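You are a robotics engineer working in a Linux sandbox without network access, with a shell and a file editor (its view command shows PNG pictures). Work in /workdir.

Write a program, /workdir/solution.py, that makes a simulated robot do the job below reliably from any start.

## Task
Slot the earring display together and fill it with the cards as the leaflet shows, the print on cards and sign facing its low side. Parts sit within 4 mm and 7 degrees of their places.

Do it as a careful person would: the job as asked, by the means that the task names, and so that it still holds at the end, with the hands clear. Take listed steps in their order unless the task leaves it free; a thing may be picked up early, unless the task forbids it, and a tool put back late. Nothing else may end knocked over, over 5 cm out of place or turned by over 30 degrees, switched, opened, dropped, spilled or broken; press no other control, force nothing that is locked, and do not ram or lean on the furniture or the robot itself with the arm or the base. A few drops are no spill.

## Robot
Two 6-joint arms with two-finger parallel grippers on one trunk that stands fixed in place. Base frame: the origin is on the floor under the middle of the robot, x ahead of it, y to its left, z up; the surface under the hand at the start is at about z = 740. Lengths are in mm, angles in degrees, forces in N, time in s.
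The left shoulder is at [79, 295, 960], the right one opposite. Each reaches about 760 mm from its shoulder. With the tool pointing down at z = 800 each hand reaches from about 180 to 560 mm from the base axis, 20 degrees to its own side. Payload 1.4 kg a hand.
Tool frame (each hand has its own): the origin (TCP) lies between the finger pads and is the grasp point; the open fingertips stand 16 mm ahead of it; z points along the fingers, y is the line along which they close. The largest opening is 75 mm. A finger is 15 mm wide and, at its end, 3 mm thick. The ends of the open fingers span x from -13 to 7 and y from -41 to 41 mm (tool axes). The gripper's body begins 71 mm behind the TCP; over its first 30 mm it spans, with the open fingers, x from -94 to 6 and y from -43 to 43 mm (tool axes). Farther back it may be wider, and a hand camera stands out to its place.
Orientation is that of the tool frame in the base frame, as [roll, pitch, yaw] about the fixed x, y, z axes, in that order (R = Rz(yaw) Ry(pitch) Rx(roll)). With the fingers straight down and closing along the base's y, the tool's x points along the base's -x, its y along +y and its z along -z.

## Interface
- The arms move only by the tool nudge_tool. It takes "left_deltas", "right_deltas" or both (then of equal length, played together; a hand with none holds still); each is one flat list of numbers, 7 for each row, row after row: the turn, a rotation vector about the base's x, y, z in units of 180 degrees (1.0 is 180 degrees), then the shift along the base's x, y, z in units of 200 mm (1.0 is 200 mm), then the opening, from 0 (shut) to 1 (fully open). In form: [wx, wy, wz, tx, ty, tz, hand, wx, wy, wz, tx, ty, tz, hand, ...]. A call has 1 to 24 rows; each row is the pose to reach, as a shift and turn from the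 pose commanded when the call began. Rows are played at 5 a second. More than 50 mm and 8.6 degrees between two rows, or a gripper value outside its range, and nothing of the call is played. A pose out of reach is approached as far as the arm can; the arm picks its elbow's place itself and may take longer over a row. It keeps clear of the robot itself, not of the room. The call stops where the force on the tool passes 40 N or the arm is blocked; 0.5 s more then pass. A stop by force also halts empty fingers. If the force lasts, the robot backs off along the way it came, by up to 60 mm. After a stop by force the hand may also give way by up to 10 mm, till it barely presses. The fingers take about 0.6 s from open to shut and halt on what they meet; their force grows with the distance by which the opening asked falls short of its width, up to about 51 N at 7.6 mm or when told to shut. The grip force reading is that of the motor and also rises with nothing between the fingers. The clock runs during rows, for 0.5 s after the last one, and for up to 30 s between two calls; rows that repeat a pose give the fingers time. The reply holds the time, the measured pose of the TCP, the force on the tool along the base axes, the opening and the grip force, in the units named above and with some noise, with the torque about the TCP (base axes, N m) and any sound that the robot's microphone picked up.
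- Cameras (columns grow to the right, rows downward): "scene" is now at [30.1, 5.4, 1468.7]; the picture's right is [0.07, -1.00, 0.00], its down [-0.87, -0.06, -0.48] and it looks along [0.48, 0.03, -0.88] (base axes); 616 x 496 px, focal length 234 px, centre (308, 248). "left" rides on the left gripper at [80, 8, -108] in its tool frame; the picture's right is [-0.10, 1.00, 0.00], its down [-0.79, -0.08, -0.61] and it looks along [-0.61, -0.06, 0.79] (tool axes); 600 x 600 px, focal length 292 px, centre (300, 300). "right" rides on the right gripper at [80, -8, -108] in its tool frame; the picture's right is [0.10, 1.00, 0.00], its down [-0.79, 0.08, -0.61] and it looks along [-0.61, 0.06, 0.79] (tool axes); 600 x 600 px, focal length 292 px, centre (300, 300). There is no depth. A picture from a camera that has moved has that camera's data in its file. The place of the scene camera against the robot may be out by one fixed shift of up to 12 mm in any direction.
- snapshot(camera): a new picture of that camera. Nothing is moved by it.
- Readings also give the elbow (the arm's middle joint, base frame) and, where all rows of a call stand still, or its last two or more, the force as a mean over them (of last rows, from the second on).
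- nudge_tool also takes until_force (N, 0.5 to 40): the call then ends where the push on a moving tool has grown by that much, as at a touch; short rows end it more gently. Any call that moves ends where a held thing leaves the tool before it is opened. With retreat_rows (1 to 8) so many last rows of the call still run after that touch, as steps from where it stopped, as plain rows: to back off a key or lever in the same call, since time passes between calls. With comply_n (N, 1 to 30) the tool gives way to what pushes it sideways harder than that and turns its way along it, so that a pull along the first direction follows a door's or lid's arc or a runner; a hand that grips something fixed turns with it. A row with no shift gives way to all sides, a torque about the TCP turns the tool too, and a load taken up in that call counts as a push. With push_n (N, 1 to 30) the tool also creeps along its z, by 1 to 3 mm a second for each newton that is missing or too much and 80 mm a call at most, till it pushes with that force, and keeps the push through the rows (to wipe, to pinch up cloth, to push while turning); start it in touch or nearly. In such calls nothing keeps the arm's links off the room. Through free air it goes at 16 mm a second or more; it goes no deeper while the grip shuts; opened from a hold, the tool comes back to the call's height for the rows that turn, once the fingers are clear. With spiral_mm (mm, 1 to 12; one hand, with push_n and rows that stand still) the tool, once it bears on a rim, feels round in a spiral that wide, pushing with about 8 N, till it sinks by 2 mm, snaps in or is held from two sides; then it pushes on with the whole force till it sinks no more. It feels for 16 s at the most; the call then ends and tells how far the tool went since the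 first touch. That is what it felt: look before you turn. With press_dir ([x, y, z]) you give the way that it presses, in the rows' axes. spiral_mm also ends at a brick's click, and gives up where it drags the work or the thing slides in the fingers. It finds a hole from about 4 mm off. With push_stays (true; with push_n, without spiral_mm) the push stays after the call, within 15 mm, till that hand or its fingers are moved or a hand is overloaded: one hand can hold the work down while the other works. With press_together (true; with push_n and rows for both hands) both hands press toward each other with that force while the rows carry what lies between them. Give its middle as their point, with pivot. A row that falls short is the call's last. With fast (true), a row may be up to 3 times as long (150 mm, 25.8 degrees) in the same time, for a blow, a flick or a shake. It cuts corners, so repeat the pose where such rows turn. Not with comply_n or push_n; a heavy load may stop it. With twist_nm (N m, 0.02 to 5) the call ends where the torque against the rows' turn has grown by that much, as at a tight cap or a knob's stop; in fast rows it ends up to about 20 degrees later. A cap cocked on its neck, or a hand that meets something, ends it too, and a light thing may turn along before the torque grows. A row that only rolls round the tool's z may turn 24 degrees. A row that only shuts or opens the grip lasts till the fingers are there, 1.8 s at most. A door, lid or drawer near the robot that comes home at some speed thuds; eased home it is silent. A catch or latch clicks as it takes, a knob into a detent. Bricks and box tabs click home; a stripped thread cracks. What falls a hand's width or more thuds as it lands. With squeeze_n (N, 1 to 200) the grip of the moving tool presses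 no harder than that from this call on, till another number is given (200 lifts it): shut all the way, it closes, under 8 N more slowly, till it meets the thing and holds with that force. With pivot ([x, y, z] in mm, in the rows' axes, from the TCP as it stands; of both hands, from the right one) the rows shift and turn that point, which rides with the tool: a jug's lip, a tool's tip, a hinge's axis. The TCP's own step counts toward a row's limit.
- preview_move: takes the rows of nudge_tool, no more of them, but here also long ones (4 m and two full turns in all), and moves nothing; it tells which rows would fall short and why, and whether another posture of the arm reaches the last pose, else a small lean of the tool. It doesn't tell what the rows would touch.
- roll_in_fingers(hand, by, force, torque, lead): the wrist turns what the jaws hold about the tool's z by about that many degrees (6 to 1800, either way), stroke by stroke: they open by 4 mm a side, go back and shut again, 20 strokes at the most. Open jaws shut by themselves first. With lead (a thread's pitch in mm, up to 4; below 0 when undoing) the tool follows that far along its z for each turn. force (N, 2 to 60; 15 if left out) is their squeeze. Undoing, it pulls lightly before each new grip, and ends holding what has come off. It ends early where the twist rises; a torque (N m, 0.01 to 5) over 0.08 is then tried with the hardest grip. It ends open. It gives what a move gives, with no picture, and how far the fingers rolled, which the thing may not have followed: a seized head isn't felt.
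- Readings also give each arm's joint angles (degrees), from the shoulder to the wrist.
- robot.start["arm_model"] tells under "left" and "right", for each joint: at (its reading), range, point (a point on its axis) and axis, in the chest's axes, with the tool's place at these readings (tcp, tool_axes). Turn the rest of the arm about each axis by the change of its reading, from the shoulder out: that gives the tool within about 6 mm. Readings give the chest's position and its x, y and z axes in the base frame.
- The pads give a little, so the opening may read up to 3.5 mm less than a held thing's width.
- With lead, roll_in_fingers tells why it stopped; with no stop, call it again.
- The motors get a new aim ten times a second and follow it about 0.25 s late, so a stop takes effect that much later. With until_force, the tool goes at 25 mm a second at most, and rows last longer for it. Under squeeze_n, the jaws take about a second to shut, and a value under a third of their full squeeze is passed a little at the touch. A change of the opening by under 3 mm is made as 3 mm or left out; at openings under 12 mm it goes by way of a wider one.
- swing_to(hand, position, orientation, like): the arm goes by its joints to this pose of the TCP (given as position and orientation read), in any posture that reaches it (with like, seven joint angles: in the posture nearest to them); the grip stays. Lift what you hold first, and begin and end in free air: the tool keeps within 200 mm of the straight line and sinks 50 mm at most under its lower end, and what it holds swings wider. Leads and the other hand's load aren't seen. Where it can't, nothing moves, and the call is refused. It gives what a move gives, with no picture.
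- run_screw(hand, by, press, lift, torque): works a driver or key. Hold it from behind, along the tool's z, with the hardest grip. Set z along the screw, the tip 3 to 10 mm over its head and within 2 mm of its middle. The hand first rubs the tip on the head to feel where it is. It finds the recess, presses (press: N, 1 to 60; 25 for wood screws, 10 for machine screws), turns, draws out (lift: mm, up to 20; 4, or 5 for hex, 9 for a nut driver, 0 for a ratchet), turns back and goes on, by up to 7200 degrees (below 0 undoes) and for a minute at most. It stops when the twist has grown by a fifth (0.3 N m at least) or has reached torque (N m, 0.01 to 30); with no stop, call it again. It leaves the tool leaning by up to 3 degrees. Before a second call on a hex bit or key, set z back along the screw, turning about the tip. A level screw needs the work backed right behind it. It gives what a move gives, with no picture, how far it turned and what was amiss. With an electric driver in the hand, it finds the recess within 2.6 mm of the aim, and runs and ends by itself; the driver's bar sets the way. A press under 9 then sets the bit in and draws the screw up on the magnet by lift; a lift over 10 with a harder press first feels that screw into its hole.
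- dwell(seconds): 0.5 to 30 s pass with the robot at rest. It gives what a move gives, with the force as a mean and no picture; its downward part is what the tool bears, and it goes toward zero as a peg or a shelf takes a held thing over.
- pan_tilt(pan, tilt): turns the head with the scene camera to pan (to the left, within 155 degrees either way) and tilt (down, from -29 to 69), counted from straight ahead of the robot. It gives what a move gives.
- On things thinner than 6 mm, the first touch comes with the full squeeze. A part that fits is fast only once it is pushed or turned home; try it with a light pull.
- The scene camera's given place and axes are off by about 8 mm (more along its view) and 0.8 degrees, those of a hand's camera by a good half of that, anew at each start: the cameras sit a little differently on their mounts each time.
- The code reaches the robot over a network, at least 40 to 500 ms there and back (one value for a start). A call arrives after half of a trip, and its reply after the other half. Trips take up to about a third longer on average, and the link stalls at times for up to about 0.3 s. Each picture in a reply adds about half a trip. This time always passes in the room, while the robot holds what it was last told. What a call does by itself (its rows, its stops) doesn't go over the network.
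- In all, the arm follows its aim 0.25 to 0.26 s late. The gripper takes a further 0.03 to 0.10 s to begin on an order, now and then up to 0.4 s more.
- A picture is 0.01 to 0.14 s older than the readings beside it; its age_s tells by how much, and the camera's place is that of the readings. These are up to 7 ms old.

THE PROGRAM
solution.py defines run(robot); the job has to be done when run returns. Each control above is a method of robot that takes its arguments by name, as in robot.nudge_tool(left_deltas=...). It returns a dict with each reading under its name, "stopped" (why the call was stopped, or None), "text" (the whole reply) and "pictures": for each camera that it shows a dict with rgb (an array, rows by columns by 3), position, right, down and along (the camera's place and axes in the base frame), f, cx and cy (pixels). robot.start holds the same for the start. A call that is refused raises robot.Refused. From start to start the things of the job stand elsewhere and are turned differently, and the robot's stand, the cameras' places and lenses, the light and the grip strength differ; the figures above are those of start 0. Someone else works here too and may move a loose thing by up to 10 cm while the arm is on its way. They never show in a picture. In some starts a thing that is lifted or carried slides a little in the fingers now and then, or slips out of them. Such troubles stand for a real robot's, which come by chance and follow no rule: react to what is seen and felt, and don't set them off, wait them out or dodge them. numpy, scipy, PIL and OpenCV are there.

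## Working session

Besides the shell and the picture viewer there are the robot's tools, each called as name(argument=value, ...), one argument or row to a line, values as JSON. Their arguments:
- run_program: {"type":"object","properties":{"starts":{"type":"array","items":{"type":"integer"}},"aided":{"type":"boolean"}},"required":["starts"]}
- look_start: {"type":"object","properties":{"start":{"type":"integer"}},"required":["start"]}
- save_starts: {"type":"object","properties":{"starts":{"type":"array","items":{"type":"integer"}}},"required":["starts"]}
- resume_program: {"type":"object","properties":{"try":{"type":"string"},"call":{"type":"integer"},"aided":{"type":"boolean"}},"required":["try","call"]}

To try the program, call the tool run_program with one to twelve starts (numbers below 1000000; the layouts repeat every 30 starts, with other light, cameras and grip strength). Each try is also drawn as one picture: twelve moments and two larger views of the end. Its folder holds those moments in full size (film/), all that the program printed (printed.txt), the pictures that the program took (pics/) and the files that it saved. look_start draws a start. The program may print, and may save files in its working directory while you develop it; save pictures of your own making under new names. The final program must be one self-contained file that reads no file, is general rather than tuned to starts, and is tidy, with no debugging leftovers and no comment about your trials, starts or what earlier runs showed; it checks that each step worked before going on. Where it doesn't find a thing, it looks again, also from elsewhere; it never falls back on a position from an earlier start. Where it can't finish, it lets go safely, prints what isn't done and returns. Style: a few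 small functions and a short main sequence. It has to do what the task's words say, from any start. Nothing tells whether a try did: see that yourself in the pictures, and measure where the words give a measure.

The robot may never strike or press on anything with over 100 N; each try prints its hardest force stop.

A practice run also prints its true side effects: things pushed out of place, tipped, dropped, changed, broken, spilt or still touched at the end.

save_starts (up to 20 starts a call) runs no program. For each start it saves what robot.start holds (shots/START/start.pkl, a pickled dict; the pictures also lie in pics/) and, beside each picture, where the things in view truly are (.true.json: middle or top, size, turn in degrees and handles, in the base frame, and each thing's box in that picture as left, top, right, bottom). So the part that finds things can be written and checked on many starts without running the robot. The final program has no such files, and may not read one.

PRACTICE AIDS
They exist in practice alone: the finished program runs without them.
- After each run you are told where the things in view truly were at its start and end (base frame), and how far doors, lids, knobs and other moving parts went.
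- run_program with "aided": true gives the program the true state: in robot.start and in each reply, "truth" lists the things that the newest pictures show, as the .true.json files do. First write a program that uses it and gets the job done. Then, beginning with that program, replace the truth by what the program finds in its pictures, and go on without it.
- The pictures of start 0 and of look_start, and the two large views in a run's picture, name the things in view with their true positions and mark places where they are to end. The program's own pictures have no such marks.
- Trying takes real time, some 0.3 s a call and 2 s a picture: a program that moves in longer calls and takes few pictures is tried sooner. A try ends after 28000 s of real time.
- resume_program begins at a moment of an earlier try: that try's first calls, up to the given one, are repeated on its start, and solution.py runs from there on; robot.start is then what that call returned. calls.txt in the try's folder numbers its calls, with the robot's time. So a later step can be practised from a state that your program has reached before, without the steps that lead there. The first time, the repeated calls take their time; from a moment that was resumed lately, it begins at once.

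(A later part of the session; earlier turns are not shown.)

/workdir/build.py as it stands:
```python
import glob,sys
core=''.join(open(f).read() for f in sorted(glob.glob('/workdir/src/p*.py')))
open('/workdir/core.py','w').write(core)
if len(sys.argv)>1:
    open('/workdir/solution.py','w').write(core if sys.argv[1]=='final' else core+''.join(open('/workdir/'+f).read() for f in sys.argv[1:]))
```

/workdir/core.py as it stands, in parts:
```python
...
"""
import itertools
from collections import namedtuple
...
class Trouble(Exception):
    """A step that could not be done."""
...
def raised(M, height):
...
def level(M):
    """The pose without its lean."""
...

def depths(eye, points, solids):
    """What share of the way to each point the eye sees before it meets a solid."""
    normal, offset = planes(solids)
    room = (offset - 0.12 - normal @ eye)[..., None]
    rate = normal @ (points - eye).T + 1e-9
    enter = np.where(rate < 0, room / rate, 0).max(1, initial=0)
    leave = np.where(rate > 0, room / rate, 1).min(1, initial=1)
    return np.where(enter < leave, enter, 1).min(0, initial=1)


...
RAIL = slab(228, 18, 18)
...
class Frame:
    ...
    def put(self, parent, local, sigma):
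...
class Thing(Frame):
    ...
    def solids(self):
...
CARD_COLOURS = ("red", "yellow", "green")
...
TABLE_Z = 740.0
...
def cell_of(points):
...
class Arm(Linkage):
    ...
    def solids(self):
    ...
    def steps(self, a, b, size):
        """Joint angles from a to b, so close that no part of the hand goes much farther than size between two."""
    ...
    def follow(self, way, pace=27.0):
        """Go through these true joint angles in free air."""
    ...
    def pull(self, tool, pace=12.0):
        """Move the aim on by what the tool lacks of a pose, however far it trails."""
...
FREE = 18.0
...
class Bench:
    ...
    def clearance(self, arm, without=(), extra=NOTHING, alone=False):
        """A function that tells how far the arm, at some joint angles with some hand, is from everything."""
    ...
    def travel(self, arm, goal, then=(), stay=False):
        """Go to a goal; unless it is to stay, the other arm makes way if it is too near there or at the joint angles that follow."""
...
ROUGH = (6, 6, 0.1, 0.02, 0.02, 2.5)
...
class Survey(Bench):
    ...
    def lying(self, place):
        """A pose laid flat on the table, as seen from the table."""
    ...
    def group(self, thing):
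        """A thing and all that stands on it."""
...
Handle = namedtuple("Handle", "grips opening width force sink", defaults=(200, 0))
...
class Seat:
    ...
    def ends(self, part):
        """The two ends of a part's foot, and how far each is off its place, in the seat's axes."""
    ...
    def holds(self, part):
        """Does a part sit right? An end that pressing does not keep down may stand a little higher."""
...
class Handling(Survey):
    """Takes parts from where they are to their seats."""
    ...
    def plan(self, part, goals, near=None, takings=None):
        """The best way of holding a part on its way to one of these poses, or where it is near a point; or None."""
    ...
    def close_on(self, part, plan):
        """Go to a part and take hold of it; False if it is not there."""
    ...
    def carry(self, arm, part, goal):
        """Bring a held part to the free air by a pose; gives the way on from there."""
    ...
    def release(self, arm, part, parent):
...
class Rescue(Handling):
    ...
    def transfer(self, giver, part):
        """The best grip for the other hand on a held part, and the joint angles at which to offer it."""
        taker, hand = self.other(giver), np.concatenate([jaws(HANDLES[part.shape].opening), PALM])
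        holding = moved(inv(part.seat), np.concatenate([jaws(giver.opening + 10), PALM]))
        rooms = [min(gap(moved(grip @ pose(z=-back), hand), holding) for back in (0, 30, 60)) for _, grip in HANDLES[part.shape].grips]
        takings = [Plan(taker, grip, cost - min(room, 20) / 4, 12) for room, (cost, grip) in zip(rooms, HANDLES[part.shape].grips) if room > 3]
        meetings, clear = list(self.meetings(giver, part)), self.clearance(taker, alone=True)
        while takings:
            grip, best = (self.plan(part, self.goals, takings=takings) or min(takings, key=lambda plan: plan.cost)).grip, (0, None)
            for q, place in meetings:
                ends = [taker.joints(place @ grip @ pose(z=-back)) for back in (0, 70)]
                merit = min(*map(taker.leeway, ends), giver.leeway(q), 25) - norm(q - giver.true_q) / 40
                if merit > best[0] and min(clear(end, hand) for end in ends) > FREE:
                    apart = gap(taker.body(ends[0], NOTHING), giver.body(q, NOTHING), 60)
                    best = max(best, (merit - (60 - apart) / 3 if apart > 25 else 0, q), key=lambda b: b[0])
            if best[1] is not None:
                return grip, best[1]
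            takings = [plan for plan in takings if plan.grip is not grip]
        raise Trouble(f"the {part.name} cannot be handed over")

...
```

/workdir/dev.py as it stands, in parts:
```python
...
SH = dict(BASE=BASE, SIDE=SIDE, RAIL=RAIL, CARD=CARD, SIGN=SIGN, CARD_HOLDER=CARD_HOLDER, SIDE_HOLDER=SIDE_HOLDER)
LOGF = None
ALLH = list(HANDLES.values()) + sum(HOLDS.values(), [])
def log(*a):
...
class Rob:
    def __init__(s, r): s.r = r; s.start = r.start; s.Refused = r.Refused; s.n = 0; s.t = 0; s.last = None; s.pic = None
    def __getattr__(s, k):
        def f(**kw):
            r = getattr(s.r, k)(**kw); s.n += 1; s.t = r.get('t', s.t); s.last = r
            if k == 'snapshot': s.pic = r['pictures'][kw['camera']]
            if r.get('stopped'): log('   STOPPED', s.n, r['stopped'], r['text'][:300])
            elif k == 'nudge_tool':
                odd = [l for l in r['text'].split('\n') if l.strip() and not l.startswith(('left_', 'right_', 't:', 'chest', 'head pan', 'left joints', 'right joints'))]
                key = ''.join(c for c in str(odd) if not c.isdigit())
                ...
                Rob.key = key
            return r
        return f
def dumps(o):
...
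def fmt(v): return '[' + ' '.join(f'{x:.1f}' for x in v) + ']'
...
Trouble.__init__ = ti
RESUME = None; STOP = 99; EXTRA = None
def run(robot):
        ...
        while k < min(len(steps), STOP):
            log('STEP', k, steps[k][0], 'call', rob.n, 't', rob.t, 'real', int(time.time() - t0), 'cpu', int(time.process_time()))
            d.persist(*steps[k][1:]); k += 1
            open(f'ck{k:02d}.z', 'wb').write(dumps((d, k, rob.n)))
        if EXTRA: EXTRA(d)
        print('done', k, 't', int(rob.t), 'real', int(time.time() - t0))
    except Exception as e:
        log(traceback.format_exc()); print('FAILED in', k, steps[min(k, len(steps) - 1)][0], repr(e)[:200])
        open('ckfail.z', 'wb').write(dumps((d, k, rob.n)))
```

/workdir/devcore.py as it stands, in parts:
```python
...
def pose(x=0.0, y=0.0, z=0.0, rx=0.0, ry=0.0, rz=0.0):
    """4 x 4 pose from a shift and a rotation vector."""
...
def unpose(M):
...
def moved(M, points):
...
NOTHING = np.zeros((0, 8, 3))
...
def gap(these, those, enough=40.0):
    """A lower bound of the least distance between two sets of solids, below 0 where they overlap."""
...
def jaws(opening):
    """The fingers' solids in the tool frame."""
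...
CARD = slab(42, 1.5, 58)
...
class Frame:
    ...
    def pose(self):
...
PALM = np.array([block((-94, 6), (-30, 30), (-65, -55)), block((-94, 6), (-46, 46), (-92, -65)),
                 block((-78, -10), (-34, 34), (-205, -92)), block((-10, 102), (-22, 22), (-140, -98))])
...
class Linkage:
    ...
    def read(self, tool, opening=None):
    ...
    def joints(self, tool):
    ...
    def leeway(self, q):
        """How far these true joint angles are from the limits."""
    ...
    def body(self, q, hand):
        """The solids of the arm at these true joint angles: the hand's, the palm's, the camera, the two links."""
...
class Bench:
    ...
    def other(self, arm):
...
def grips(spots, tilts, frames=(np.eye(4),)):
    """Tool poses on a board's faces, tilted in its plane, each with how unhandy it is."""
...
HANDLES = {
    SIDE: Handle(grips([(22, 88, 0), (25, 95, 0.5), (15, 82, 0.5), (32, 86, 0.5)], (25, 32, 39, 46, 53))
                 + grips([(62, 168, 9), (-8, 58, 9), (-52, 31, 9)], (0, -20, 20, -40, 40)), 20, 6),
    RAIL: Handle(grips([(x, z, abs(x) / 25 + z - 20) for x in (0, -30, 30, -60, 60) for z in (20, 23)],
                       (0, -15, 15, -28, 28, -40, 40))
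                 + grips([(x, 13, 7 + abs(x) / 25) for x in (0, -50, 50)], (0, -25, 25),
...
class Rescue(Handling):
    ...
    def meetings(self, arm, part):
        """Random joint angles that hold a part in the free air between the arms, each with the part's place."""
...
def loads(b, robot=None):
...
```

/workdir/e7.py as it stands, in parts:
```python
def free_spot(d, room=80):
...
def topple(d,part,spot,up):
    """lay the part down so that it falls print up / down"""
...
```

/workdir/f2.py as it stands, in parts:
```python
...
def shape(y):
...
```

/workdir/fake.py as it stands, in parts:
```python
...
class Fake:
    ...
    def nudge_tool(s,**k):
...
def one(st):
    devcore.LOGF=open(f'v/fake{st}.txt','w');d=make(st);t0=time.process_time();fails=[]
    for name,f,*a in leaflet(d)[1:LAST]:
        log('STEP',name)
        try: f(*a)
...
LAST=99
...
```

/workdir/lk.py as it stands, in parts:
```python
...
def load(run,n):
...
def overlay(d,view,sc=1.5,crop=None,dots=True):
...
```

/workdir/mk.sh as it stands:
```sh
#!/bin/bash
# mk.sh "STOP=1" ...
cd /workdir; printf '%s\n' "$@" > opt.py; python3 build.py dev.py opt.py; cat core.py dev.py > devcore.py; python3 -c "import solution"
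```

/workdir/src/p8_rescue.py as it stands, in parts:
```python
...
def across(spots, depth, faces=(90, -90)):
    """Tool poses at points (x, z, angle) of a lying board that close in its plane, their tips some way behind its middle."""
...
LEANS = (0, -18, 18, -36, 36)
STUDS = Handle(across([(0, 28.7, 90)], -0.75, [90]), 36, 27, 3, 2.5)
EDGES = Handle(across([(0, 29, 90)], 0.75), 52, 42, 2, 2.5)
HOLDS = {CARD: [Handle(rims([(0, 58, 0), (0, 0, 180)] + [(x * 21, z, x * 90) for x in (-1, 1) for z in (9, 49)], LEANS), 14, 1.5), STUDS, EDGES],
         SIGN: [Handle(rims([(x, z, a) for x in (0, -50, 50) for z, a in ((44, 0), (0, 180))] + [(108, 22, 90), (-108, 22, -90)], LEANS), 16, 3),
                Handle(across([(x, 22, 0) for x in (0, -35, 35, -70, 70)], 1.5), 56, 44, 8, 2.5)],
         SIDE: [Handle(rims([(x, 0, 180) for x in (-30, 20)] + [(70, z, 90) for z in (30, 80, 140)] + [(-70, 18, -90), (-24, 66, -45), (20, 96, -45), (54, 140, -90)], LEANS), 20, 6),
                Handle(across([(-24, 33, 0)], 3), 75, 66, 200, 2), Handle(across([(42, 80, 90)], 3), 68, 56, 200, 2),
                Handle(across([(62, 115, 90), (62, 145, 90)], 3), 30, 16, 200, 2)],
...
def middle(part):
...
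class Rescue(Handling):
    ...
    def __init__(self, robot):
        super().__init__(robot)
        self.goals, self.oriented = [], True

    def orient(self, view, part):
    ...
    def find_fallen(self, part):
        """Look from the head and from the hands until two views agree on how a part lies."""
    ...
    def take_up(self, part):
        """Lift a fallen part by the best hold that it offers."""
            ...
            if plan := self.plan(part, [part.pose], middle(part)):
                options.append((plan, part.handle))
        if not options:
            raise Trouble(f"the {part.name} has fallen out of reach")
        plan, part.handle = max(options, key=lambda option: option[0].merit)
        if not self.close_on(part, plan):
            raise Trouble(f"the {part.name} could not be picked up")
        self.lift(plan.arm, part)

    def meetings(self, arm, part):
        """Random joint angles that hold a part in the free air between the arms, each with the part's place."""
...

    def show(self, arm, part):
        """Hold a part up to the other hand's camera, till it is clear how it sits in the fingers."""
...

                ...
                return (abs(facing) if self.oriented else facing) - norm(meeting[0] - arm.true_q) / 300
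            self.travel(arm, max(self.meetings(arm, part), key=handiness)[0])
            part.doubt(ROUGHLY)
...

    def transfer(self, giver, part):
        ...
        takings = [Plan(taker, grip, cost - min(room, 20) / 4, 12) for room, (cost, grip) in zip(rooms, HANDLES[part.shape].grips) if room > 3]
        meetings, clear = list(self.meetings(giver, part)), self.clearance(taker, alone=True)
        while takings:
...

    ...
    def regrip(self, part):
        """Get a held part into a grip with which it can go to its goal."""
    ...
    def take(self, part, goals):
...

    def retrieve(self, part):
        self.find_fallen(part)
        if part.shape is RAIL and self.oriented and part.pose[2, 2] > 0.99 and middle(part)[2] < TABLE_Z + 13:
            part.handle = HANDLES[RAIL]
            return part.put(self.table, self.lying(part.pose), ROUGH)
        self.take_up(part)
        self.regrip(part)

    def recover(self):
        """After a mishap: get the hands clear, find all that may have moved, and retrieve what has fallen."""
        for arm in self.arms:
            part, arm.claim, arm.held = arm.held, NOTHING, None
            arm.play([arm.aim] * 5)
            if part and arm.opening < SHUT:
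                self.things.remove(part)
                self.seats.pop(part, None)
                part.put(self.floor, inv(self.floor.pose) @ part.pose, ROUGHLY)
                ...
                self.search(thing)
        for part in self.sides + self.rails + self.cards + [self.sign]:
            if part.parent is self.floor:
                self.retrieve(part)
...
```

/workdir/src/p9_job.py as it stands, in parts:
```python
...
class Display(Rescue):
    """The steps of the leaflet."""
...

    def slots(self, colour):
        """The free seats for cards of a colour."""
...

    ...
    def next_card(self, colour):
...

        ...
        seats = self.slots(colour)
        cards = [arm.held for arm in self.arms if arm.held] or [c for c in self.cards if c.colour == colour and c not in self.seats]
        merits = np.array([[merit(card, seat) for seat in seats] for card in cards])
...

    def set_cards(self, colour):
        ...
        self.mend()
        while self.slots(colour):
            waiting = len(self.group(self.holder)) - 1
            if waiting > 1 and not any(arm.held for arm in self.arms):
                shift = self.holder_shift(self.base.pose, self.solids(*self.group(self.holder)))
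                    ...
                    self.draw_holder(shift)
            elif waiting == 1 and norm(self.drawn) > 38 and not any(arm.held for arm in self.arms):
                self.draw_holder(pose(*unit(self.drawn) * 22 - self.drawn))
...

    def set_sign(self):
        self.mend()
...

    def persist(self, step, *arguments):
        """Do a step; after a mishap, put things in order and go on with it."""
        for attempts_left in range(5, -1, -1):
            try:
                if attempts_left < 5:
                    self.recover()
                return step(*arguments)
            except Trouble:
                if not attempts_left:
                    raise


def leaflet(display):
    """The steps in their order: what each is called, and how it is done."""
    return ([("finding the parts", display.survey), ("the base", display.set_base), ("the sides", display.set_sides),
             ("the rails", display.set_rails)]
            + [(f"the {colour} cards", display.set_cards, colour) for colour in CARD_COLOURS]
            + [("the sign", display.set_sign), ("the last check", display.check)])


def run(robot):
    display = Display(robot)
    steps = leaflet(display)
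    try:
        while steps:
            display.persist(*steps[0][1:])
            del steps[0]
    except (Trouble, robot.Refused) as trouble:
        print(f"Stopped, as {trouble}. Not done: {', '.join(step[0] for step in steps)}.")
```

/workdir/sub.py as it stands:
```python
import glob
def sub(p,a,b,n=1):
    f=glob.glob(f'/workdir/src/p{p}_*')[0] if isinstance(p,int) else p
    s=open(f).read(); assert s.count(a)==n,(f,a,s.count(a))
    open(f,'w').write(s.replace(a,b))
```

```bash
cd /workdir; sed -n '/=== TEST/,$p' runs/031_start2/log.txt | cut -c1-200
```

```text
=== TEST 0 1 yellow card
 29 t90 plan yellow card left [0.0 0.0 59.0] tilt38 flip0 lean0
 32 t101 go left n1 q[4, 32, 100, 51, -38, 94]
 33 t101 look left base82 stand77 holder75 rail76 rail83 side57 side41 sign71
 35 t103 look left base82 stand75 holder75 rail78 rail85 side50 side50 sign70
 36 t106 hover left n1 [0.7 -0.5 -0.4 -0.1 -0.2 -0.1]
 38 t109 close_on yellow card True w0.5 off[-0.8 0.0 -0.3 0.0 0.2 0.0]
 41 t121 go left n2 q[-48, 55, 67, 21, -27, -6]
 43 t124 hover left n1 [0.2 0.0 0.8 -0.1 0.2 0.2]
  RECOVER 45 None
 49 t143 go left n1 q[55, -8, 98, 72, 0, 0]
 51 t144 look scene base83 holder74 stand78 rail69 rail81 rail86 side73 side60 sign0
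 53 t146 look scene base83 holder74 stand78 rail69 rail85 rail81 side74 side60 sign0
 55 t156 go right n1 q[1, 32, 100, 69, 55, -96]
 56 t156 look right base66 holder62 rail52 stand61 rail63 rail65 sign64
 58 t165 go right n1 q[-3, 18, 80, 80, -21, 23]
 59 t165 look right stand68 side55 side66 sign47
 59 t165 orient mid[373.8 -180.2 742.0] x[-5.3 8.5 0.4] y[0.7 -0.0 10.0] z[8.4 5.3 -0.6] orientedFalse
 61 t178 go left n1 q[-49, 43, 99, -11, -14, -1]
 62 t178 look left stand82 rail65 side59 side62 sign69
 62 t178 orient mid[373.7 -178.4 740.1] x[5.2 -8.6 0.1] y[0.0 -0.1 -10.0] z[8.6 5.2 -0.0] orientedTrue
 62 t178 find_fallen yellow card mid[373.7 -178.4 740.1] x[5.2 -8.6 0.1] y[0.0 -0.1 -10.0] z[8.6 5.2 -0.0] orientedTrue cpu6
 62 t178 plan yellow card None
 62 t178 plan yellow card right [0.0 -16.8 28.7] tilt-153 flip1 lean0
 65 t192 go left n1 q[55, -8, 98, 72, 0, 0]
 66 t197 go right n1 q[23, 38, 103, 40, 0, -8]
 67 t197 look right holder66 stand70 rail0 rail70 rail68 side60 side43 yell80
 67 t197 orient mid[373.8 -178.1 740.2] x[5.2 -8.6 0.1] y[0.0 -0.1 -10.0] z[8.6 5.2 -0.0] orientedTrue
 68 t199 hover right n1 [0.1 0.8 0.3 -0.2 -0.2 -0.1]
 71 t210 pinch yellow card right True w27.5/27 F[-0.2 0.1 5.9]
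 71 t210 close_on yellow card True w27.5 off[-0.0 1.0 -1.0 -0.1 -0.0 0.0]
 73 t219 go right n2 q[22, 25, 82, 22, 78, -14]
 74 t219 look right rail60 yell*63
 76 t232 go left n2 q[-50, 10, 55, 67, 29, -20]
 77 t232 look left stand78 side56 side73 sign69 yell*65
 77 t232 orient mid[411.4 32.3 1074.2] x[9.1 1.3 -4.0] y[-2.0 9.7 -1.4] z[3.7 2.1 9.0] orientedTrue
  TROUBLE the yellow card cannot be handed over
  RECOVER 77 None
 81 t249 go left n2 q[55, -8, 98, 72, 0, 0]
 83 t257 go right n1 q[-55, -8, 98, 72, 0, 0]
 85 t259 look scene base84 holder74 stand78 rail70 rail86 rail82 side74 side60 sign0
 87 t270 go right n1 q[37, 42, 63, 75, -32, 37]
 88 t270 look right base71 stand70 rail87 side52 side56 sign39 yell*72
 90 t279 go left n1 q[-15, -1, 115, 2, -41, 23]
 91 t279 look left stand73 side52 side63 sign66 yell*76
 91 t279 orient mid[433.6 -117.3 909.3] x[-0.7 -9.0 4.3] y[3.1 -4.3 -8.5] z[9.5 0.8 3.1] orientedTrue
  TROUBLE the yellow card cannot be handed over
```

```bash
cd /workdir && cat > x.py <<'E'
from devcore import *
import devcore,time
devcore.LOGF=open('/dev/null','w')
d,k,n=loads(open('runs/031_start2/ckr77.z','rb').read());part=d.cards[8];giver=part.parent
print(unpose(inv(part.seat)),inv(part.seat))
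taker, hand = d.other(giver), np.concatenate([jaws(HANDLES[part.shape].opening), PALM])
holding = moved(inv(part.seat), np.concatenate([jaws(giver.opening + 10), PALM]))
print([round(min(gap(moved(grip @ pose(z=-back), hand), holding) for back in (0, 30, 60)),1) for _, grip in HANDLES[part.shape].grips])
t=time.time();M=list(d.meetings(giver,part));print(len(M),time.time()-t)
for c,grip in HANDLES[CARD].grips[::3]:
    L=sorted([(min(taker.leeway(taker.joints(p@grip@pose(z=-b))) for b in (0,70)),giver.leeway(q),norm(q-giver.true_q),gap(taker.body(taker.joints(p@grip),NOTHING),giver.body(q,NOTHING),60)) for q,p in M],reverse=True)
    print(np.array(L[:4]).ravel())
E
python3 x.py
```

```text
[  0.12 -18.48  29.03 -69.89  69.35  68.9 ] [[  0.01  -1.    -0.     0.12]
 [ -0.01  -0.     1.   -18.48]
 [ -1.    -0.01  -0.01  29.03]
 [  0.     0.     0.     1.  ]]
[np.float64(0.1), np.float64(0.1), np.float64(-0.5), np.float64(0.2), np.float64(0.1), np.float64(-0.5), np.float64(-0.8), np.float64(1.6), np.float64(1.5), np.float64(-0.8), np.float64(-5.3), np.float64(2.5), np.float64(2.4), np.float64(-5.9), np.float64(-5.1), np.float64(2.8), np.float64(2.8), np.float64(-4.9)]
577 1.3431367874145508
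[ 50.3   29.98  85.66  26.6   50.05  16.77 121.36  26.6   48.42  36.19 121.74  26.6   48.24  42.59  81.94  26.6 ]
[ 24.12  25.47  90.09  26.6   14.18  20.83 114.69  26.6   11.05  20.75  92.27  26.6    7.05  16.33 110.85  26.6 ]
[ 48.73  13.19 178.66  26.6   48.08  19.81 118.99  26.6   46.95  18.92 170.14  26.6   46.57  23.57 115.51  26.6 ]
[16.75 25.47 90.09 26.6  15.23 19.51 98.92 26.6  15.14 29.98 85.66 26.6  14.28 24.45 76.91 26.6 ]
[ 51.57  15.42  85.56  26.6   51.21  49.97  94.8   26.6   49.63  33.07 131.07  26.6   49.31  24.99  62.13  26.6 ]
[  7.71  17.53 128.35  26.6    6.96  20.75  92.27  26.6    5.79  20.83 114.69  26.6    5.71  25.47  90.09  26.6 ]
```

```bash
cd /workdir && python3 - <<'E'
from sub import sub
sub(1,'''def depths(eye''','''def distance(these, those):
    """The least distance between two small sets of solids."""
    corners = (these[:, None, :, None] - those[None, :, None]).reshape(-1, 64, 3)
    near = corners.mean(1)
    for _ in range(80):
        step = corners[np.arange(len(near)), (corners @ near[..., None]).argmin(1)[:, 0]] - near
        near += step * np.clip(-(near * step).sum(1) / ((step * step).sum(1) + 1e-9), 0, 1)[:, None]
    return norm(near, axis=1).min()


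def depths(eye''')
sub(8,'rooms = [min(gap(moved','rooms = [min(distance(moved')
sub(8,'if room > 3]','if room > 5]')
sub(8,'''                    apart = gap(taker.body(ends[0], NOTHING), giver.body(q, NOTHING), 60)
''','''                    bodies = taker.body(ends[0], NOTHING), giver.body(q, NOTHING)
                    apart = min(gap(bodies[0][-2:], bodies[1], 60), gap(bodies[0], bodies[1][-2:], 60))
''')
sub('x.py','min(gap(moved','min(distance(moved')
E
./mk.sh STOP=1; python3 x.py | sed -n 5p;  python3 build.py dev.py opt.py e7.py && python3 -c "import solution"
```

```text
[np.float64(7.5), np.float64(7.7), np.float64(6.6), np.float64(7.9), np.float64(7.8), np.float64(6.8), np.float64(4.9), np.float64(7.3), np.float64(7.3), np.float64(5.0), np.float64(3.5), np.float64(6.5), np.float64(6.4), np.float64(3.7), np.float64(2.1), np.float64(6.9), np.float64(6.7), np.float64(2.3)]
```

run_program(
  starts=[2],
)

```text
start 2: the program ran to its end; ended at 628 s after 237 calls; force stops 0; side effects: none; picture: runs/032_start2/film.png
truly, at the start (base frame, mm): display base middle [553.0, 49.0, 751.0], turned -107.0 degrees; stepped side middle [584.0, -238.0, 834.0], turned -93.0 degrees; stepped side middle [581.0, -290.0, 834.0], turned -93.0 degrees; slotted rail middle [620.0, 407.0, 749.0], turned 82.0 degrees; slotted rail middle [352.0, 3.0, 749.0], turned -88.0 degrees; slotted rail middle [398.0, 160.0, 749.0], turned -90.0 degrees; green earring card middle [497.0, 326.0, 775.0], turned -90.0 degrees; green earring card middle [439.0, 391.0, 775.0], turned -90.0 degrees; green earring card middle [556.0, 260.0, 775.0], turned -90.0 degrees; yellow earring card middle [440.0, 259.0, 775.0], turned -90.0 degrees; yellow earring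 card middle [555.0, 392.0, 775.0], turned -90.0 degrees; yellow earring card middle [497.0, 392.0, 775.0], turned -90.0 degrees; red earring card middle [555.0, 326.0, 775.0], turned -90.0 degrees; red earring card middle [498.0, 260.0, 775.0], turned -90.0 degrees; red earring card middle [439.0, 325.0, 775.0], turned -90.0 degrees; blue sign middle [586.0, -186.0, 768.0], turned 177.0 degrees
truly, at the end (base frame, mm): display base middle [553.0, 49.0, 751.0], turned -107.0 degrees; stepped side middle [584.0, -238.0, 834.0], turned -93.0 degrees; stepped side middle [581.0, -290.0, 834.0], turned -93.0 degrees; slotted rail middle [620.0, 407.0, 749.0], turned 82.0 degrees; slotted rail middle [352.0, 3.0, 749.0], turned -88.0 degrees; slotted rail middle [398.0, 160.0, 749.0], turned -90.0 degrees; green earring card middle [492.0, 326.0, 775.0], turned -90.0 degrees; green earring card middle [335.0, -185.0, 743.0], turned 79.0 degrees; green earring card middle [551.0, 260.0, 775.0], turned -90.0 degrees; yellow earring card middle [402.0, 258.0, 761.0], turned -88.0 degrees; yellow earring card middle [550.0, 392.0, 775.0], turned -90.0 degrees; yellow earring card middle [492.0, 392.0, 775.0], turned -90.0 degrees; red earring card middle [550.0, 326.0, 775.0], turned -90.0 degrees; red earring card middle [493.0, 260.0, 775.0], turned -90.0 degrees; red earring card middle [402.0, 324.0, 748.0], turned -89.0 degrees; blue sign middle [586.0, -186.0, 768.0], turned 177.0 degrees
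0 yellow card held True usual True 90
1 red card held True usual True 163
2 Trouble('the green card could not be picked up')
2 Trouble('the green card could not be picked up')
2 green card held False usual False 237
done 1 t 628 real 513
```

```bash
cd /workdir && sed -n '/=== TEST/,$p' runs/032_start2/log.txt | grep -v "go \| look .*[^*0-9][0-9]*$" | cut -c1-180; grep "look.*\*" runs/032_start2/log.txt | cut -c1-100 | head -30
```

```text
=== TEST 0 1 yellow card
 29 t92 plan yellow card left [0.0 0.0 59.0] tilt38 flip0 lean0
 36 t109 hover left n1 [0.4 -0.3 0.2 -0.1 -0.4 -0.3]
 38 t112 close_on yellow card True w0.5 off[-0.7 0.0 0.4 0.0 -0.0 0.0]
 43 t128 hover left n1 [1.4 -0.5 1.7 -0.1 -0.1 -0.1]
  RECOVER 45 None
 56 t161 orient mid[368.9 -173.5 741.2] x[8.1 -5.9 0.1] y[0.1 -0.0 -10.0] z[5.9 8.1 0.0] orientedTrue
 58 t168 orient mid[367.9 -173.9 741.5] x[8.1 -5.9 0.0] y[0.0 -0.0 -10.0] z[5.9 8.1 0.0] orientedTrue
 58 t168 find_fallen yellow card mid[367.9 -173.9 741.5] x[8.1 -5.9 0.0] y[0.0 -0.0 -10.0] z[5.9 8.1 0.0] orientedTrue cpu5
 58 t168 plan yellow card None
 58 t168 plan yellow card right [0.0 -16.8 28.7] tilt-153 flip1 lean0
 61 t176 orient mid[368.2 -173.4 741.0] x[8.1 -5.9 0.0] y[0.0 0.0 -10.0] z[5.9 8.1 0.0] orientedTrue
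 62 t179 hover right n1 [0.3 -0.4 -0.3 0.2 0.2 0.1]
 65 t189 pinch yellow card right True w27.7/27 F[-0.2 -0.1 7.7]
 65 t189 close_on yellow card True w27.7 off[-0.0 0.6 -0.7 -0.2 -0.0 0.0]
 68 t198 look right base77 stand63 holder72 rail50 side58 side54 sign38 yell*76
 71 t208 look left stand77 side61 side51 sign70 yell*60
 71 t208 orient mid[408.1 -112.7 938.3] x[1.0 -6.3 7.7] y[6.7 -5.4 -5.2] z[7.4 5.7 3.7] orientedTrue
 71 t208 plan yellow card None
 71 t208 transfer right [0.0 0.0 59.0] tilt-0 flip1 q[38.0, 20.0, 110.0, 17.0, 62.0, -94.0]
 77 t233 look right yell*71
 78 t233 look left base86 holder85 rail79 rail86 rail60 side71 yell*58
 80 t237 look right yell*73
 81 t237 look left base87 holder85 rail78 rail84 rail57 side72 yell*62
 83 t241 look left base87 stand76 holder84 rail78 rail84 rail59 side69 yell*56
 84 t244 hover left n1 [0.1 0.2 0.1 0.0 -0.2 0.2]
 86 t247 pinch yellow card left True w0.5/1.5 F[0.7 -0.2 1.5]
 90 t262 hand_over yellow card now left cpu7
 95 t277 look left holder79 base83 rail79 rail78 yell*60
 97 t282 hover left n2 [0.4 -0.1 0.2 0.1 0.0 -0.2]
=== TEST 1 0 red card
 101 t289 plan red card left [0.0 0.0 59.0] tilt-38 flip1 lean0
 108 t304 hover left n1 [0.4 -0.2 0.4 0.0 -0.2 -0.1]
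 110 t307 close_on red card True w0.5 off[0.7 -0.0 0.7 -0.0 -0.5 0.0]
 115 t325 hover left n1 [-1.2 1.6 1.2 0.0 0.2 -0.1]
  RECOVER 117 None
 128 t355 orient mid[371.3 -177.8 743.9] x[-5.6 8.3 -0.1] y[0.0 0.1 10.0] z[8.3 5.6 -0.1] orientedFalse
 130 t360 orient mid[371.3 -178.9 745.0] x[-5.6 8.3 -0.1] y[0.1 0.2 10.0] z[8.3 5.6 -0.2] orientedFalse
 130 t360 find_fallen red card mid[371.3 -178.9 745.0] x[-5.6 8.3 -0.1] y[0.1 0.2 10.0] z[8.3 5.6 -0.2] orientedFalse cpu4
 130 t360 plan red card right [0.0 15.2 29.0] tilt-153 flip1 lean0
 133 t368 orient mid[371.7 -179.4 745.4] x[-5.6 8.3 -0.1] y[0.1 0.2 10.0] z[8.3 5.6 -0.2] orientedFalse
 136 t376 hover right n3 [-0.3 1.1 1.4 -0.0 -0.2 -0.1]
 138 t381 pinch red card right True w41.8/42 F[-0.7 0.7 2.3]
 138 t381 close_on red card True w41.8 off[-0.0 2.1 1.0 -0.2 0.0 -0.0]
 142 t393 look right red*65
 145 t401 look left base87 stand89 holder78 rail72 side71 side54 sign94 red*78
 145 t401 orient mid[369.1 88.3 1070.5] x[-9.5 -2.5 2.0] y[2.8 -9.5 1.2] z[1.6 1.7 9.7] orientedTrue
 145 t401 plan red card None
 145 t401 transfer right [0.0 0.0 59.0] tilt-0 flip1 q[37.0, 16.0, 109.0, 8.0, 32.0, -44.0]
 149 t412 look right holder66 base76 rail58 rail53 rail66 red*71
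 150 t412 look left base88 stand80 holder76 rail75 rail76 side82 side42 sign74 red*59
 152 t415 look right holder66 base73 rail58 rail53 rail64 red*72
 153 t415 look left base89 stand74 rail72 rail76 side62 side52 sign75 red*59
 155 t419 look left base89 stand76 rail73 rail77 side62 side60 sign76 red*58
 157 t424 hover left n2 [0.2 -0.4 0.9 -0.1 -0.2 -0.1]
 159 t427 pinch red card left True w0.5/1.5 F[-0.4 0.5 2.0]
 163 t442 hand_over red card now left cpu6
 167 t451 look left holder73 rail78 rail0 red*66
 170 t459 hover left n3 [-0.1 0.3 1.0 0.0 0.1 0.1]
=== TEST 2 1 green card
 174 t466 plan green card left [0.0 0.0 59.0] tilt-38 flip1 lean0
 181 t481 hover left n1 [-1.1 -1.0 -0.5 -0.2 0.2 -0.2]
 184 t485 close_on green card True w0.5 off[0.2 -0.0 0.6 -0.0 -0.0 0.0]
 190 t505 hover left n1 [-1.2 -0.4 1.5 -0.0 0.1 -0.1]
  RECOVER 192 None
 203 t537 orient mid[335.3 -185.4 740.6] x[1.8 9.8 -0.0] y[0.0 -0.0 -10.0] z[-9.8 1.8 -0.0] orientedTrue
 205 t543 orient mid[334.6 -186.2 741.2] x[1.8 9.8 -0.0] y[0.0 -0.0 -10.0] z[-9.8 1.8 -0.0] orientedTrue
 205 t543 find_fallen green card mid[334.6 -186.2 741.2] x[1.8 9.8 -0.0] y[0.0 -0.0 -10.0] z[-9.8 1.8 -0.0] orientedTrue cpu4
 205 t543 plan green card None
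 205 t543 plan green card right [0.0 -15.2 29.0] tilt-27 flip0 lean0
 208 t550 orient mid[334.8 -186.0 740.8] x[1.8 9.8 0.0] y[0.0 0.0 -10.0] z[-9.8 1.8 -0.0] orientedTrue
 209 t553 hover right n1 [-0.3 -0.5 -0.3 -0.1 -0.2 -0.1]
 212 t564 pinch green card right False w49.0/42 F[-1.4 -0.6 8.1]
 214 t568 close_on green card False w51.7
  TROUBLE the green card could not be picked up
  RECOVER 214 None
 225 t593 orient mid[335.4 -184.8 740.3] x[1.9 9.8 0.0] y[0.0 0.0 -10.0] z[-9.8 1.9 -0.0] orientedTrue
 227 t599 orient mid[334.8 -185.5 740.9] x[1.8 9.8 0.0] y[-0.0 0.0 -10.0] z[-9.8 1.8 0.0] orientedTrue
 227 t599 find_fallen green card mid[334.8 -185.5 740.9] x[1.8 9.8 0.0] y[-0.0 0.0 -10.0] z[-9.8 1.8 0.0] orientedTrue cpu5
 227 t599 plan green card None
 227 t599 plan green card right [0.0 -15.2 29.0] tilt-27 flip0 lean0
 230 t608 orient mid[334.6 -185.7 740.7] x[1.8 9.8 -0.0] y[0.0 -0.0 -10.0] z[-9.8 1.8 -0.0] orientedTrue
 232 t613 hover right n2 [-0.1 1.0 0.5 0.3 0.1 0.3]
 235 t624 pinch green card right False w49.0/42 F[-0.6 0.0 6.4]
 237 t628 close_on green card False w51.7
  TROUBLE the green card could not be picked up
 68 t198 look right base77 stand63 holder72 rail50 side58 side54 sign38 yell*76
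 71 t208 look left stand77 side61 side51 sign70 yell*60
 77 t233 look right yell*71
 78 t233 look left base86 holder85 rail79 rail86 rail60 side71 yell*58
 80 t237 look right yell*73
 81 t237 look left base87 holder85 rail78 rail84 rail57 side72 yell*62
 83 t241 look left base87 stand76 holder84 rail78 rail84 rail59 side69 yell*56
 95 t277 look left holder79 base83 rail79 rail78 yell*60
 142 t393 look right red*65
 145 t401 look left base87 stand89 holder78 rail72 side71 side54 sign94 red*78
 149 t412 look right holder66 base76 rail58 rail53 rail66 red*71
 150 t412 look left base88 stand80 holder76 rail75 rail76 side82 side42 sign74 red*59
 152 t415 look right holder66 base73 rail58 rail53 rail64 red*72
 153 t415 look left base89 stand74 rail72 rail76 side62 side52 sign75 red*59
 155 t419 look left base89 stand76 rail73 rail77 side62 side60 sign76 red*58
 167 t451 look left holder73 rail78 rail0 red*66
```

```bash
cd /workdir; grep -v "look \|go " runs/027_start54/log.txt | cut -c1-150 | head -40; cat > x.py <<'E'
from lk import *
import glob
f=sorted(glob.glob('runs/027_start54/ckr*.z'))[0]
d,k,n=loads(open(f,'rb').read())
im=np.dstack([d.free*120+60]*3).astype(np.uint8)
im[...,2]=np.clip(im[...,2]+(d.heights-740)/2,0,255)
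for t in d.things:
    for s in t.solids: cv2.fillConvexPoly(im,cv2.convexHull(np.c_[cell_of(s)][:,::-1].astype(np.int32)),(0,200,255) if t.shape is RAIL else (255,120,0))
dd,v,who=load('027_start54',sorted(glob.glob('runs/027_start54/look*.z'))[-1][-6:-2])
cv2.imwrite('v/a.png',np.vstack([cv2.resize(im[::-1,::-1][60:],(1000,480),interpolation=0),cv2.resize(overlay(dd,v,1,None,False),(1000,805))[100:560]]))
E
python3 x.py
```

```text
STEP 0 finding the parts call 0 t 0 real 0 cpu 0
 6 t17 locate base True [481.6 53.8 -89.4]
 6 t17 locate holder of the sides True [469.9 -229.3 10.3]
 6 t17 locate card holder True [550.8 313.5 -82.5]
 6 t17 locate rail True [361.5 149.7 87.3]
 6 t17 locate rail True [305.8 309.6 89.3]
 6 t17 locate rail True [599.5 16.2 90.3]
STEP 1 the base call 31 t 98.1 real 101 cpu 13
 31 t98 raking ease13.0 [349.0 151.5 87.8] None
 31 t98 raking ease13.0 [292.8 311.6 89.6] None
 31 t98 raking ease1.0 [589.2 19.8 91.0] left [0.0 -12.1 21.2] tilt-21 flip1 lean20 n2 merit3.5 cost3.6 cpu4
 39 t123 rake -> [575.8 19.6 93.2] wanted [578.1 19.6 91.0]
 39 t123 raking ease0.9 [575.8 19.6 93.2] None
 39 t123 choose_path [376.4 18.8 -89.6] n9 rails1 cpu51
 39 t123 raking ease13.0 [349.5 151.5 87.8] None
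 39 t123 plan rail left [0.0 0.0 20.0] tilt-0 flip1 lean0
 45 t166 hover left n1 [-0.6 0.9 -0.5 0.1 0.1 -0.1]
 47 t168 close_on rail True w17.1 off[0.4 0.0 -0.7 -0.0 -0.0 -0.0]
 53 t186 hover left n1 [0.7 0.4 0.0 0.1 -0.1 -0.2]
 58 t191 raking ease-9.0 [566.6 20.0 93.7] None cpu3
  TROUBLE there is no room to put a rail aside
  RECOVER 58 None
 61 t215 raking ease13.0 [385.0 331.0 -90.8] None
 61 t215 raking ease13.0 [292.9 312.1 89.7] None
 61 t215 raking ease-9.0 [566.4 21.2 93.6] None
 61 t215 choose_path [389.5 14.9 -93.8] n9 rails1 cpu46
 61 t215 raking ease-9.0 [566.4 21.2 93.6] None
  TROUBLE there is no room to put a rail aside
  RECOVER 61 None
 63 t247 raking ease13.0 [385.0 330.8 -90.8] None
 63 t247 raking ease13.0 [292.9 312.1 89.7] None
 63 t247 raking ease-9.0 [566.4 21.3 93.6] None
 63 t247 choose_path [359.7 32.2 -90.5] n10 rails1 cpu46
 63 t247 raking ease-9.0 [566.4 21.3 93.6] None
  TROUBLE there is no room to put a rail aside
  RECOVER 63 None
 65 t278 raking ease13.0 [385.0 330.8 -90.8] None
 65 t278 raking ease13.0 [292.9 312.1 89.7] None
 65 t278 raking ease-9.0 [566.3 21.3 93.6] None
 65 t278 choose_path [370.5 31.0 -91.5] n10 rails1 cpu38
```

View /workdir/v/a.png

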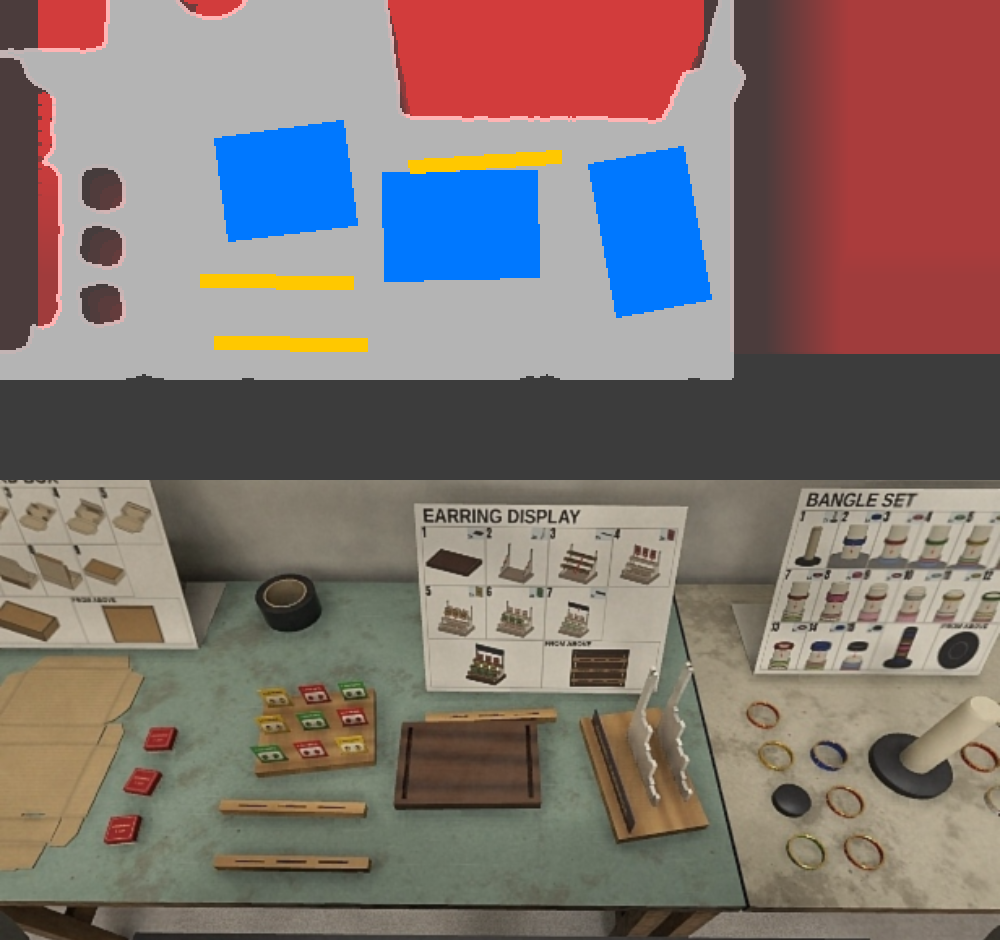

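```bash
cd /workdir && python3 - <<'E'
from sub import sub
sub(8,'''STUDS = Handle(across([(0, 28.7, 90)], -0.75, [90]), 36, 27, 3, 2.5)
EDGES = Handle(across([(0, 29, 90)], 0.75), 52, 42, 2, 2.5)
''','''# a card that lies print up is taken by its studs; print down it rests on them, and is held very lightly by its edges
STUDS = Handle(across([(0, 28.7, 90)], -0.75, [90]), 36, 27, 5, 2.5)
EDGES = Handle(across([(0, z, 90) for z in (29, 17, 41)], 1.5, [-90]), 52, 42, 2, 1)
''')
sub(8,'''        self.goals, self.oriented = [], True
''','''        self.goals, self.oriented, self.misses, self.lost = [], True, [], []
''')
sub(8,'''                options.append((plan, part.handle))
''','''                options.append((plan.merit - 5 * sum(miss is part.handle for miss in self.misses), plan, part.handle))
''')
sub(8,'''        plan, part.handle = max(options, key=lambda option: option[0].merit)
        if not self.close_on(part, plan):
''','''        _, plan, part.handle = max(options, key=lambda option: option[0])
        if not self.close_on(part, plan):
            self.misses.append(part.handle)
''')
s=open('src/p8_rescue.py').read()
a=s.index('    def meetings(');b=s.index('    def show(')
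s=s[:a]+'''    def postures(self, arm, low, high):
        """Random joint angles that hold a part with its middle in a box, each with the part's place."""
        part = arm.held
        for spot, turn in zip(self.random.uniform(low, high, (6000, 3)), Rotation.random(6000, self.random)):
            place = pose(*spot, *turn.as_rotvec(degrees=True)) @ pose(*-part.shape.solids.mean((0, 1)))
            q = arm.joints(place @ inv(part.seat))
            if arm.leeway(q) > 10:
                yield q, place

    def meetings(self, arm):
        """The postures in the free air between the arms."""
        clear, hand = self.clearance(arm, alone=True), arm.hand
        return [(q, place) for q, place in self.postures(arm, (280, -120, 900), (450, 120, 1080)) if clear(q, hand) > FREE + 10]

    def lay_down(self, arm):
        """Lay what a hand holds on a free spot of the table, as flat as it can."""
        part, clear, places = arm.held, self.clearance(arm, alone=True), []
        for _, place in self.postures(arm, (200, -450, 790), (560, 450, 810)):
            place = raised(place, self.table.pose[2, 3] + 3 - moved(place, part.shape.solids)[..., 2].min())
            solids, q = moved(place, part.shape.solids), arm.joints(place @ inv(part.seat))
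            if self.free[cell_of(solids)].all() and arm.leeway(q) > 3 and clear(q, jaws(part.handle.opening)) > 2:
                places.append((min(gap(solids, self.solids()), 30) - solids[..., 2].mean(), place))
        if not places:
            raise Trouble(f"there is no room to lay the {part.name} down")
        goal = max(places, key=lambda p: p[0])[1]
        arm.follow(self.carry(arm, part, goal), pace=16)
        arm.pull(raised(goal, -2) @ inv(part.seat), pace=4)
        self.release(arm, part, self.floor)

'''+s[b:]
a=s.index('    def retrieve(');b=s.index('    def recover(')
s=s[:a]+'''    def retrieve(self, part):
        """Get a fallen part back into a hand; a rail that lies as it did at first is left there."""
        if part.parent is self.floor:
            self.find_fallen(part)
            if part.shape is RAIL and self.oriented and part.pose[2, 2] > 0.99 and middle(part)[2] < TABLE_Z + 13:
                part.handle = HANDLES[RAIL]
                return part.put(self.table, self.lying(part.pose), ROUGH)
            self.take_up(part)
        self.regrip(part)

    def astray(self):
        """The parts that have fallen or are in a hand, but for those given up."""
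        parts = self.sides + self.rails + self.cards + [self.sign]
        return [part for part in parts if part.parent in (self.floor, *self.arms) and part not in self.lost]

'''+s[b:]
a=s.index('        for part in self.sides + self.rails + self.cards + [self.sign]:\n            if part.parent is self.floor')
s=s[:a]+'''        for part in self.astray():
            self.retrieve(part)
'''
s=s.replace('self.meetings(arm, part)','self.meetings(arm)').replace('list(self.meetings(giver, part))','self.meetings(giver)')
open('src/p8_rescue.py','w').write(s)
s=open('src/p9_job.py').read()
a=s.index('    def persist(')
s=s[:a]+'''    def persist(self, step, *arguments):
        """Do a step; after a mishap, put things in order and go on with it. A card that is lost is left for the end."""
        mishaps, progress = 0, len(self.seats)
        while True:
            try:
                if mishaps or self.astray():
                    self.recover()
                return step(*arguments)
            except Trouble:
                mishaps, progress = 1 if len(self.seats) > progress else mishaps + 1, max(progress, len(self.seats))
                cards = [part for part in self.astray() if part.shape is CARD and part.parent is self.floor]
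                if mishaps > 5 and cards:
                    self.lost, mishaps = self.lost + cards, 1
                if mishaps > 7:
                    raise

    def give_up(self):
        """Lay down what the hands hold, and take them away."""
        for arm in self.arms:
            with contextlib.suppress(Trouble, self.robot.Refused):
                if arm.held is self.base or arm.held in self.seats:
                    self.release(arm, arm.held, self.floor)
                elif arm.held:
                    self.lay_down(arm)
            with contextlib.suppress(Trouble, self.robot.Refused):
                self.travel(arm, arm.rest)

    def undone(self):
        parts = self.sides + self.rails + self.cards + [self.sign]
        return [part.name for part in parts if part not in self.seats or not self.seats[part].holds(part)]


def leaflet(display):
    """The steps in their order."""
    return ([(display.survey,), (display.set_base,), (display.set_sides,), (display.set_rails,)]
            + [(display.set_cards, colour) for colour in CARD_COLOURS] + [(display.set_sign,), (display.check,)])


def run(robot):
    display = Display(robot)
    try:
        for step in leaflet(display):
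            display.persist(*step)
    except (Trouble, robot.Refused) as trouble:
        print(f"Stopped, as {trouble}.")
        display.give_up()
    if display.undone():
        print("Not in place:", ", ".join(display.undone()))
'''
open('src/p9_job.py','w').write(s)
sub(1,'import itertools','import contextlib\nimport itertools')
sub(9,'''    def slots(self, colour):''','''    def waiting(self, colour):
        """The cards of a colour that are still to be set in."""
        return [card for card in self.cards if card.colour == colour and card not in self.seats and card not in self.lost]

    def slots(self, colour):''')
sub(9,'''or [c for c in self.cards if c.colour == colour and c not in self.seats]''','''or self.waiting(colour)''')
sub(9,'''        while self.slots(colour):
            waiting = len(self.group(self.holder)) - 1
            if waiting > 1 and''','''        while self.waiting(colour):
            left = len(self.group(self.holder)) - 1
            if left > 1 and''')
sub(9,'elif waiting == 1 and','elif left == 1 and')
sub(9,'''    def set_sign(self):''','''    def set_lost_cards(self):
        """With the holder empty, there is more room to get at a card that fell."""
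        for card in list(self.lost):
            self.lost.remove(card)
            self.persist(self.set_cards, card.colour)

    def set_sign(self):''')
sub(9,'''            + [(display.set_cards, colour) for colour in CARD_COLOURS] + [(display.set_sign,), (display.check,)])''','''            + [(display.set_cards, colour) for colour in CARD_COLOURS] + [(display.set_lost_cards,), (display.set_sign,), (display.check,)])''')
sub('dev.py',"log('STEP', k, steps[k][0],","log('STEP', k, steps[k][0].__name__,")
sub('dev.py','d.persist(*steps[k][1:]); k += 1','d.persist(*steps[k]); k += 1')
sub('dev.py',"print('done', k, 't', int(rob.t), 'real', int(time.time() - t0))","print('done', k, 't', int(rob.t), 'real', int(time.time() - t0), d.undone() if k > 9 else '')")
sub('dev.py',"print('FAILED in', k, steps[min(k, len(steps) - 1)][0], repr(e)[:200])","print('FAILED in', k, repr(e)[:200])")
sub('dev.py',"""        open('ckfail.z', 'wb').write(dumps((d, k, rob.n)))""","""        open('ckfail.z', 'wb').write(dumps((d, k, rob.n)))
        if isinstance(e, (Trouble, robot.Refused)): log('GIVE UP'); d.give_up()""")
sub('dev.py','''            r = getattr(s.r, k)(**kw); s.n += 1;''','''            r = s.slip(kw) if k == 'nudge_tool' and FUSE else getattr(s.r, k)(**kw); s.n += 1;''')
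sub('dev.py','''    def __getattr__(s, k):''','''    def slip(s, kw):
        arm, far = FUSE; key = arm.name + '_deltas'
        if not arm.held: FUSE.clear()
        if key not in kw or not FUSE: return s.r.nudge_tool(**kw)
        R = np.reshape(kw[key], (-1, 7)); c = np.cumsum(norm(np.diff(np.r_[[np.zeros(3)], R[:, 3:6]], axis=0), axis=1)) * 200
        if c[-1] < far or len(R) < 3: FUSE[1] -= c[-1]; return s.r.nudge_tool(**kw)
        k = min(int(np.argmax(c >= far)), 20); R = R[np.minimum(np.r_[:k + 2, k + 1], len(R) - 1)]; R[k:, 6] = max(arm.opening + 5, 12) / 75; FUSE.clear()
        s.r.nudge_tool(**{key: R.ravel().tolist()}); r = dict(s.r.nudge_tool(**{key: [0.] * 21})); s.n += 1
        r['stopped'] = 'INJECTED slip'; r['text'] = fmt(r[arm.name + '_position']); return r
    def __getattr__(s, k):''')
sub('dev.py','LOGF = None\n','LOGF = None; FUSE = []; SLIP = {}; RS = np.random.default_rng()\n')
sub('dev.py','RESUME = None;','''_lift = Handling.lift
def lift(s, arm, part):
    if sys._getframe(1).f_code.co_name == 'take' and RS.random() < SLIP.get(part.shape, 0): FUSE[:] = arm, RS.uniform(15, 80) if RS.random() < .35 else RS.uniform(80, 380); log('  FUSE', part.name, int(FUSE[1]))
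    _lift(s, arm, part)
Handling.lift = lift
_ins = Handling.insert
def ins(s, *a): FUSE.clear(); _ins(s, *a)
Handling.insert = ins
RESUME = None;''')
sub('fake.py','''for name,f,*a in leaflet(d)[1:LAST]:
        log('STEP',name)''','''for f,*a in leaflet(d)[1:LAST]:
        name=f.__name__;log('STEP',name)''')
sub('fin.py','ck09.z','ck10.z')
E
grep -n "Rotation.random" src/*.py; python3 -c "import scipy;print(scipy.__version__)"
python3 - <<'E'
import pickle
D={}
for s in range(30):
    S=pickle.load(open(f'/workdir/shots/{s}/start.pkl','rb'));D[s]=[round(v) for v in S['left_position']]
open('/workdir/which.py','w').write(f'\nWHICH={D}\ndef which(d): return min(WHICH,key=lambda s:norm(np.subtract(WHICH[s],d.robot.start["left_position"])))\n')
E
cat > e8.py <<'E'

def EXTRA(d):
    s=which(d);spot=free_spot(d);log('WHICH',s)
    if s==2:
        HOLDS[CARD]=[EDGES._replace(force=200)];part=d.cards[8];topple(d,part,spot,0);d.goals=[];d.recover();d.give_up();return
    if s==9:
        HOLDS[CARD]=[STUDS._replace(force=200)];part=d.cards[8];topple(d,part,spot,1);d.goals=[];d.recover();d.give_up();return
    part={1:d.sign,5:d.sides[0],6:d.rails[0]}[s]
    for k in range(2):
        log('=== TEST',k,part.name)
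        if part.shape is RAIL:
            if not k: d.take(part,lambda:[level(part.pose)])
            d.lay_down(part.parent)
        else: topple(d,part,spot,k)
        d.goals=[]
        for attempt in range(3):
            try: d.recover();break
            except Trouble as e: print(k,repr(e)[:150])
        print(k,part.name,'held',part.parent in d.arms,'usual',part.handle is HANDLES[part.shape],d.robot.n)
        if part.parent not in d.arms: break
    d.give_up()
E
./mk.sh STOP=1 && python3 build.py dev.py opt.py which.py e7.py e8.py && python3 -c "import solution"
```

```text
src/p8_rescue.py:103:        for spot, turn in zip(self.random.uniform(low, high, (6000, 3)), Rotation.random(6000, self.random)):
1.16.1
```

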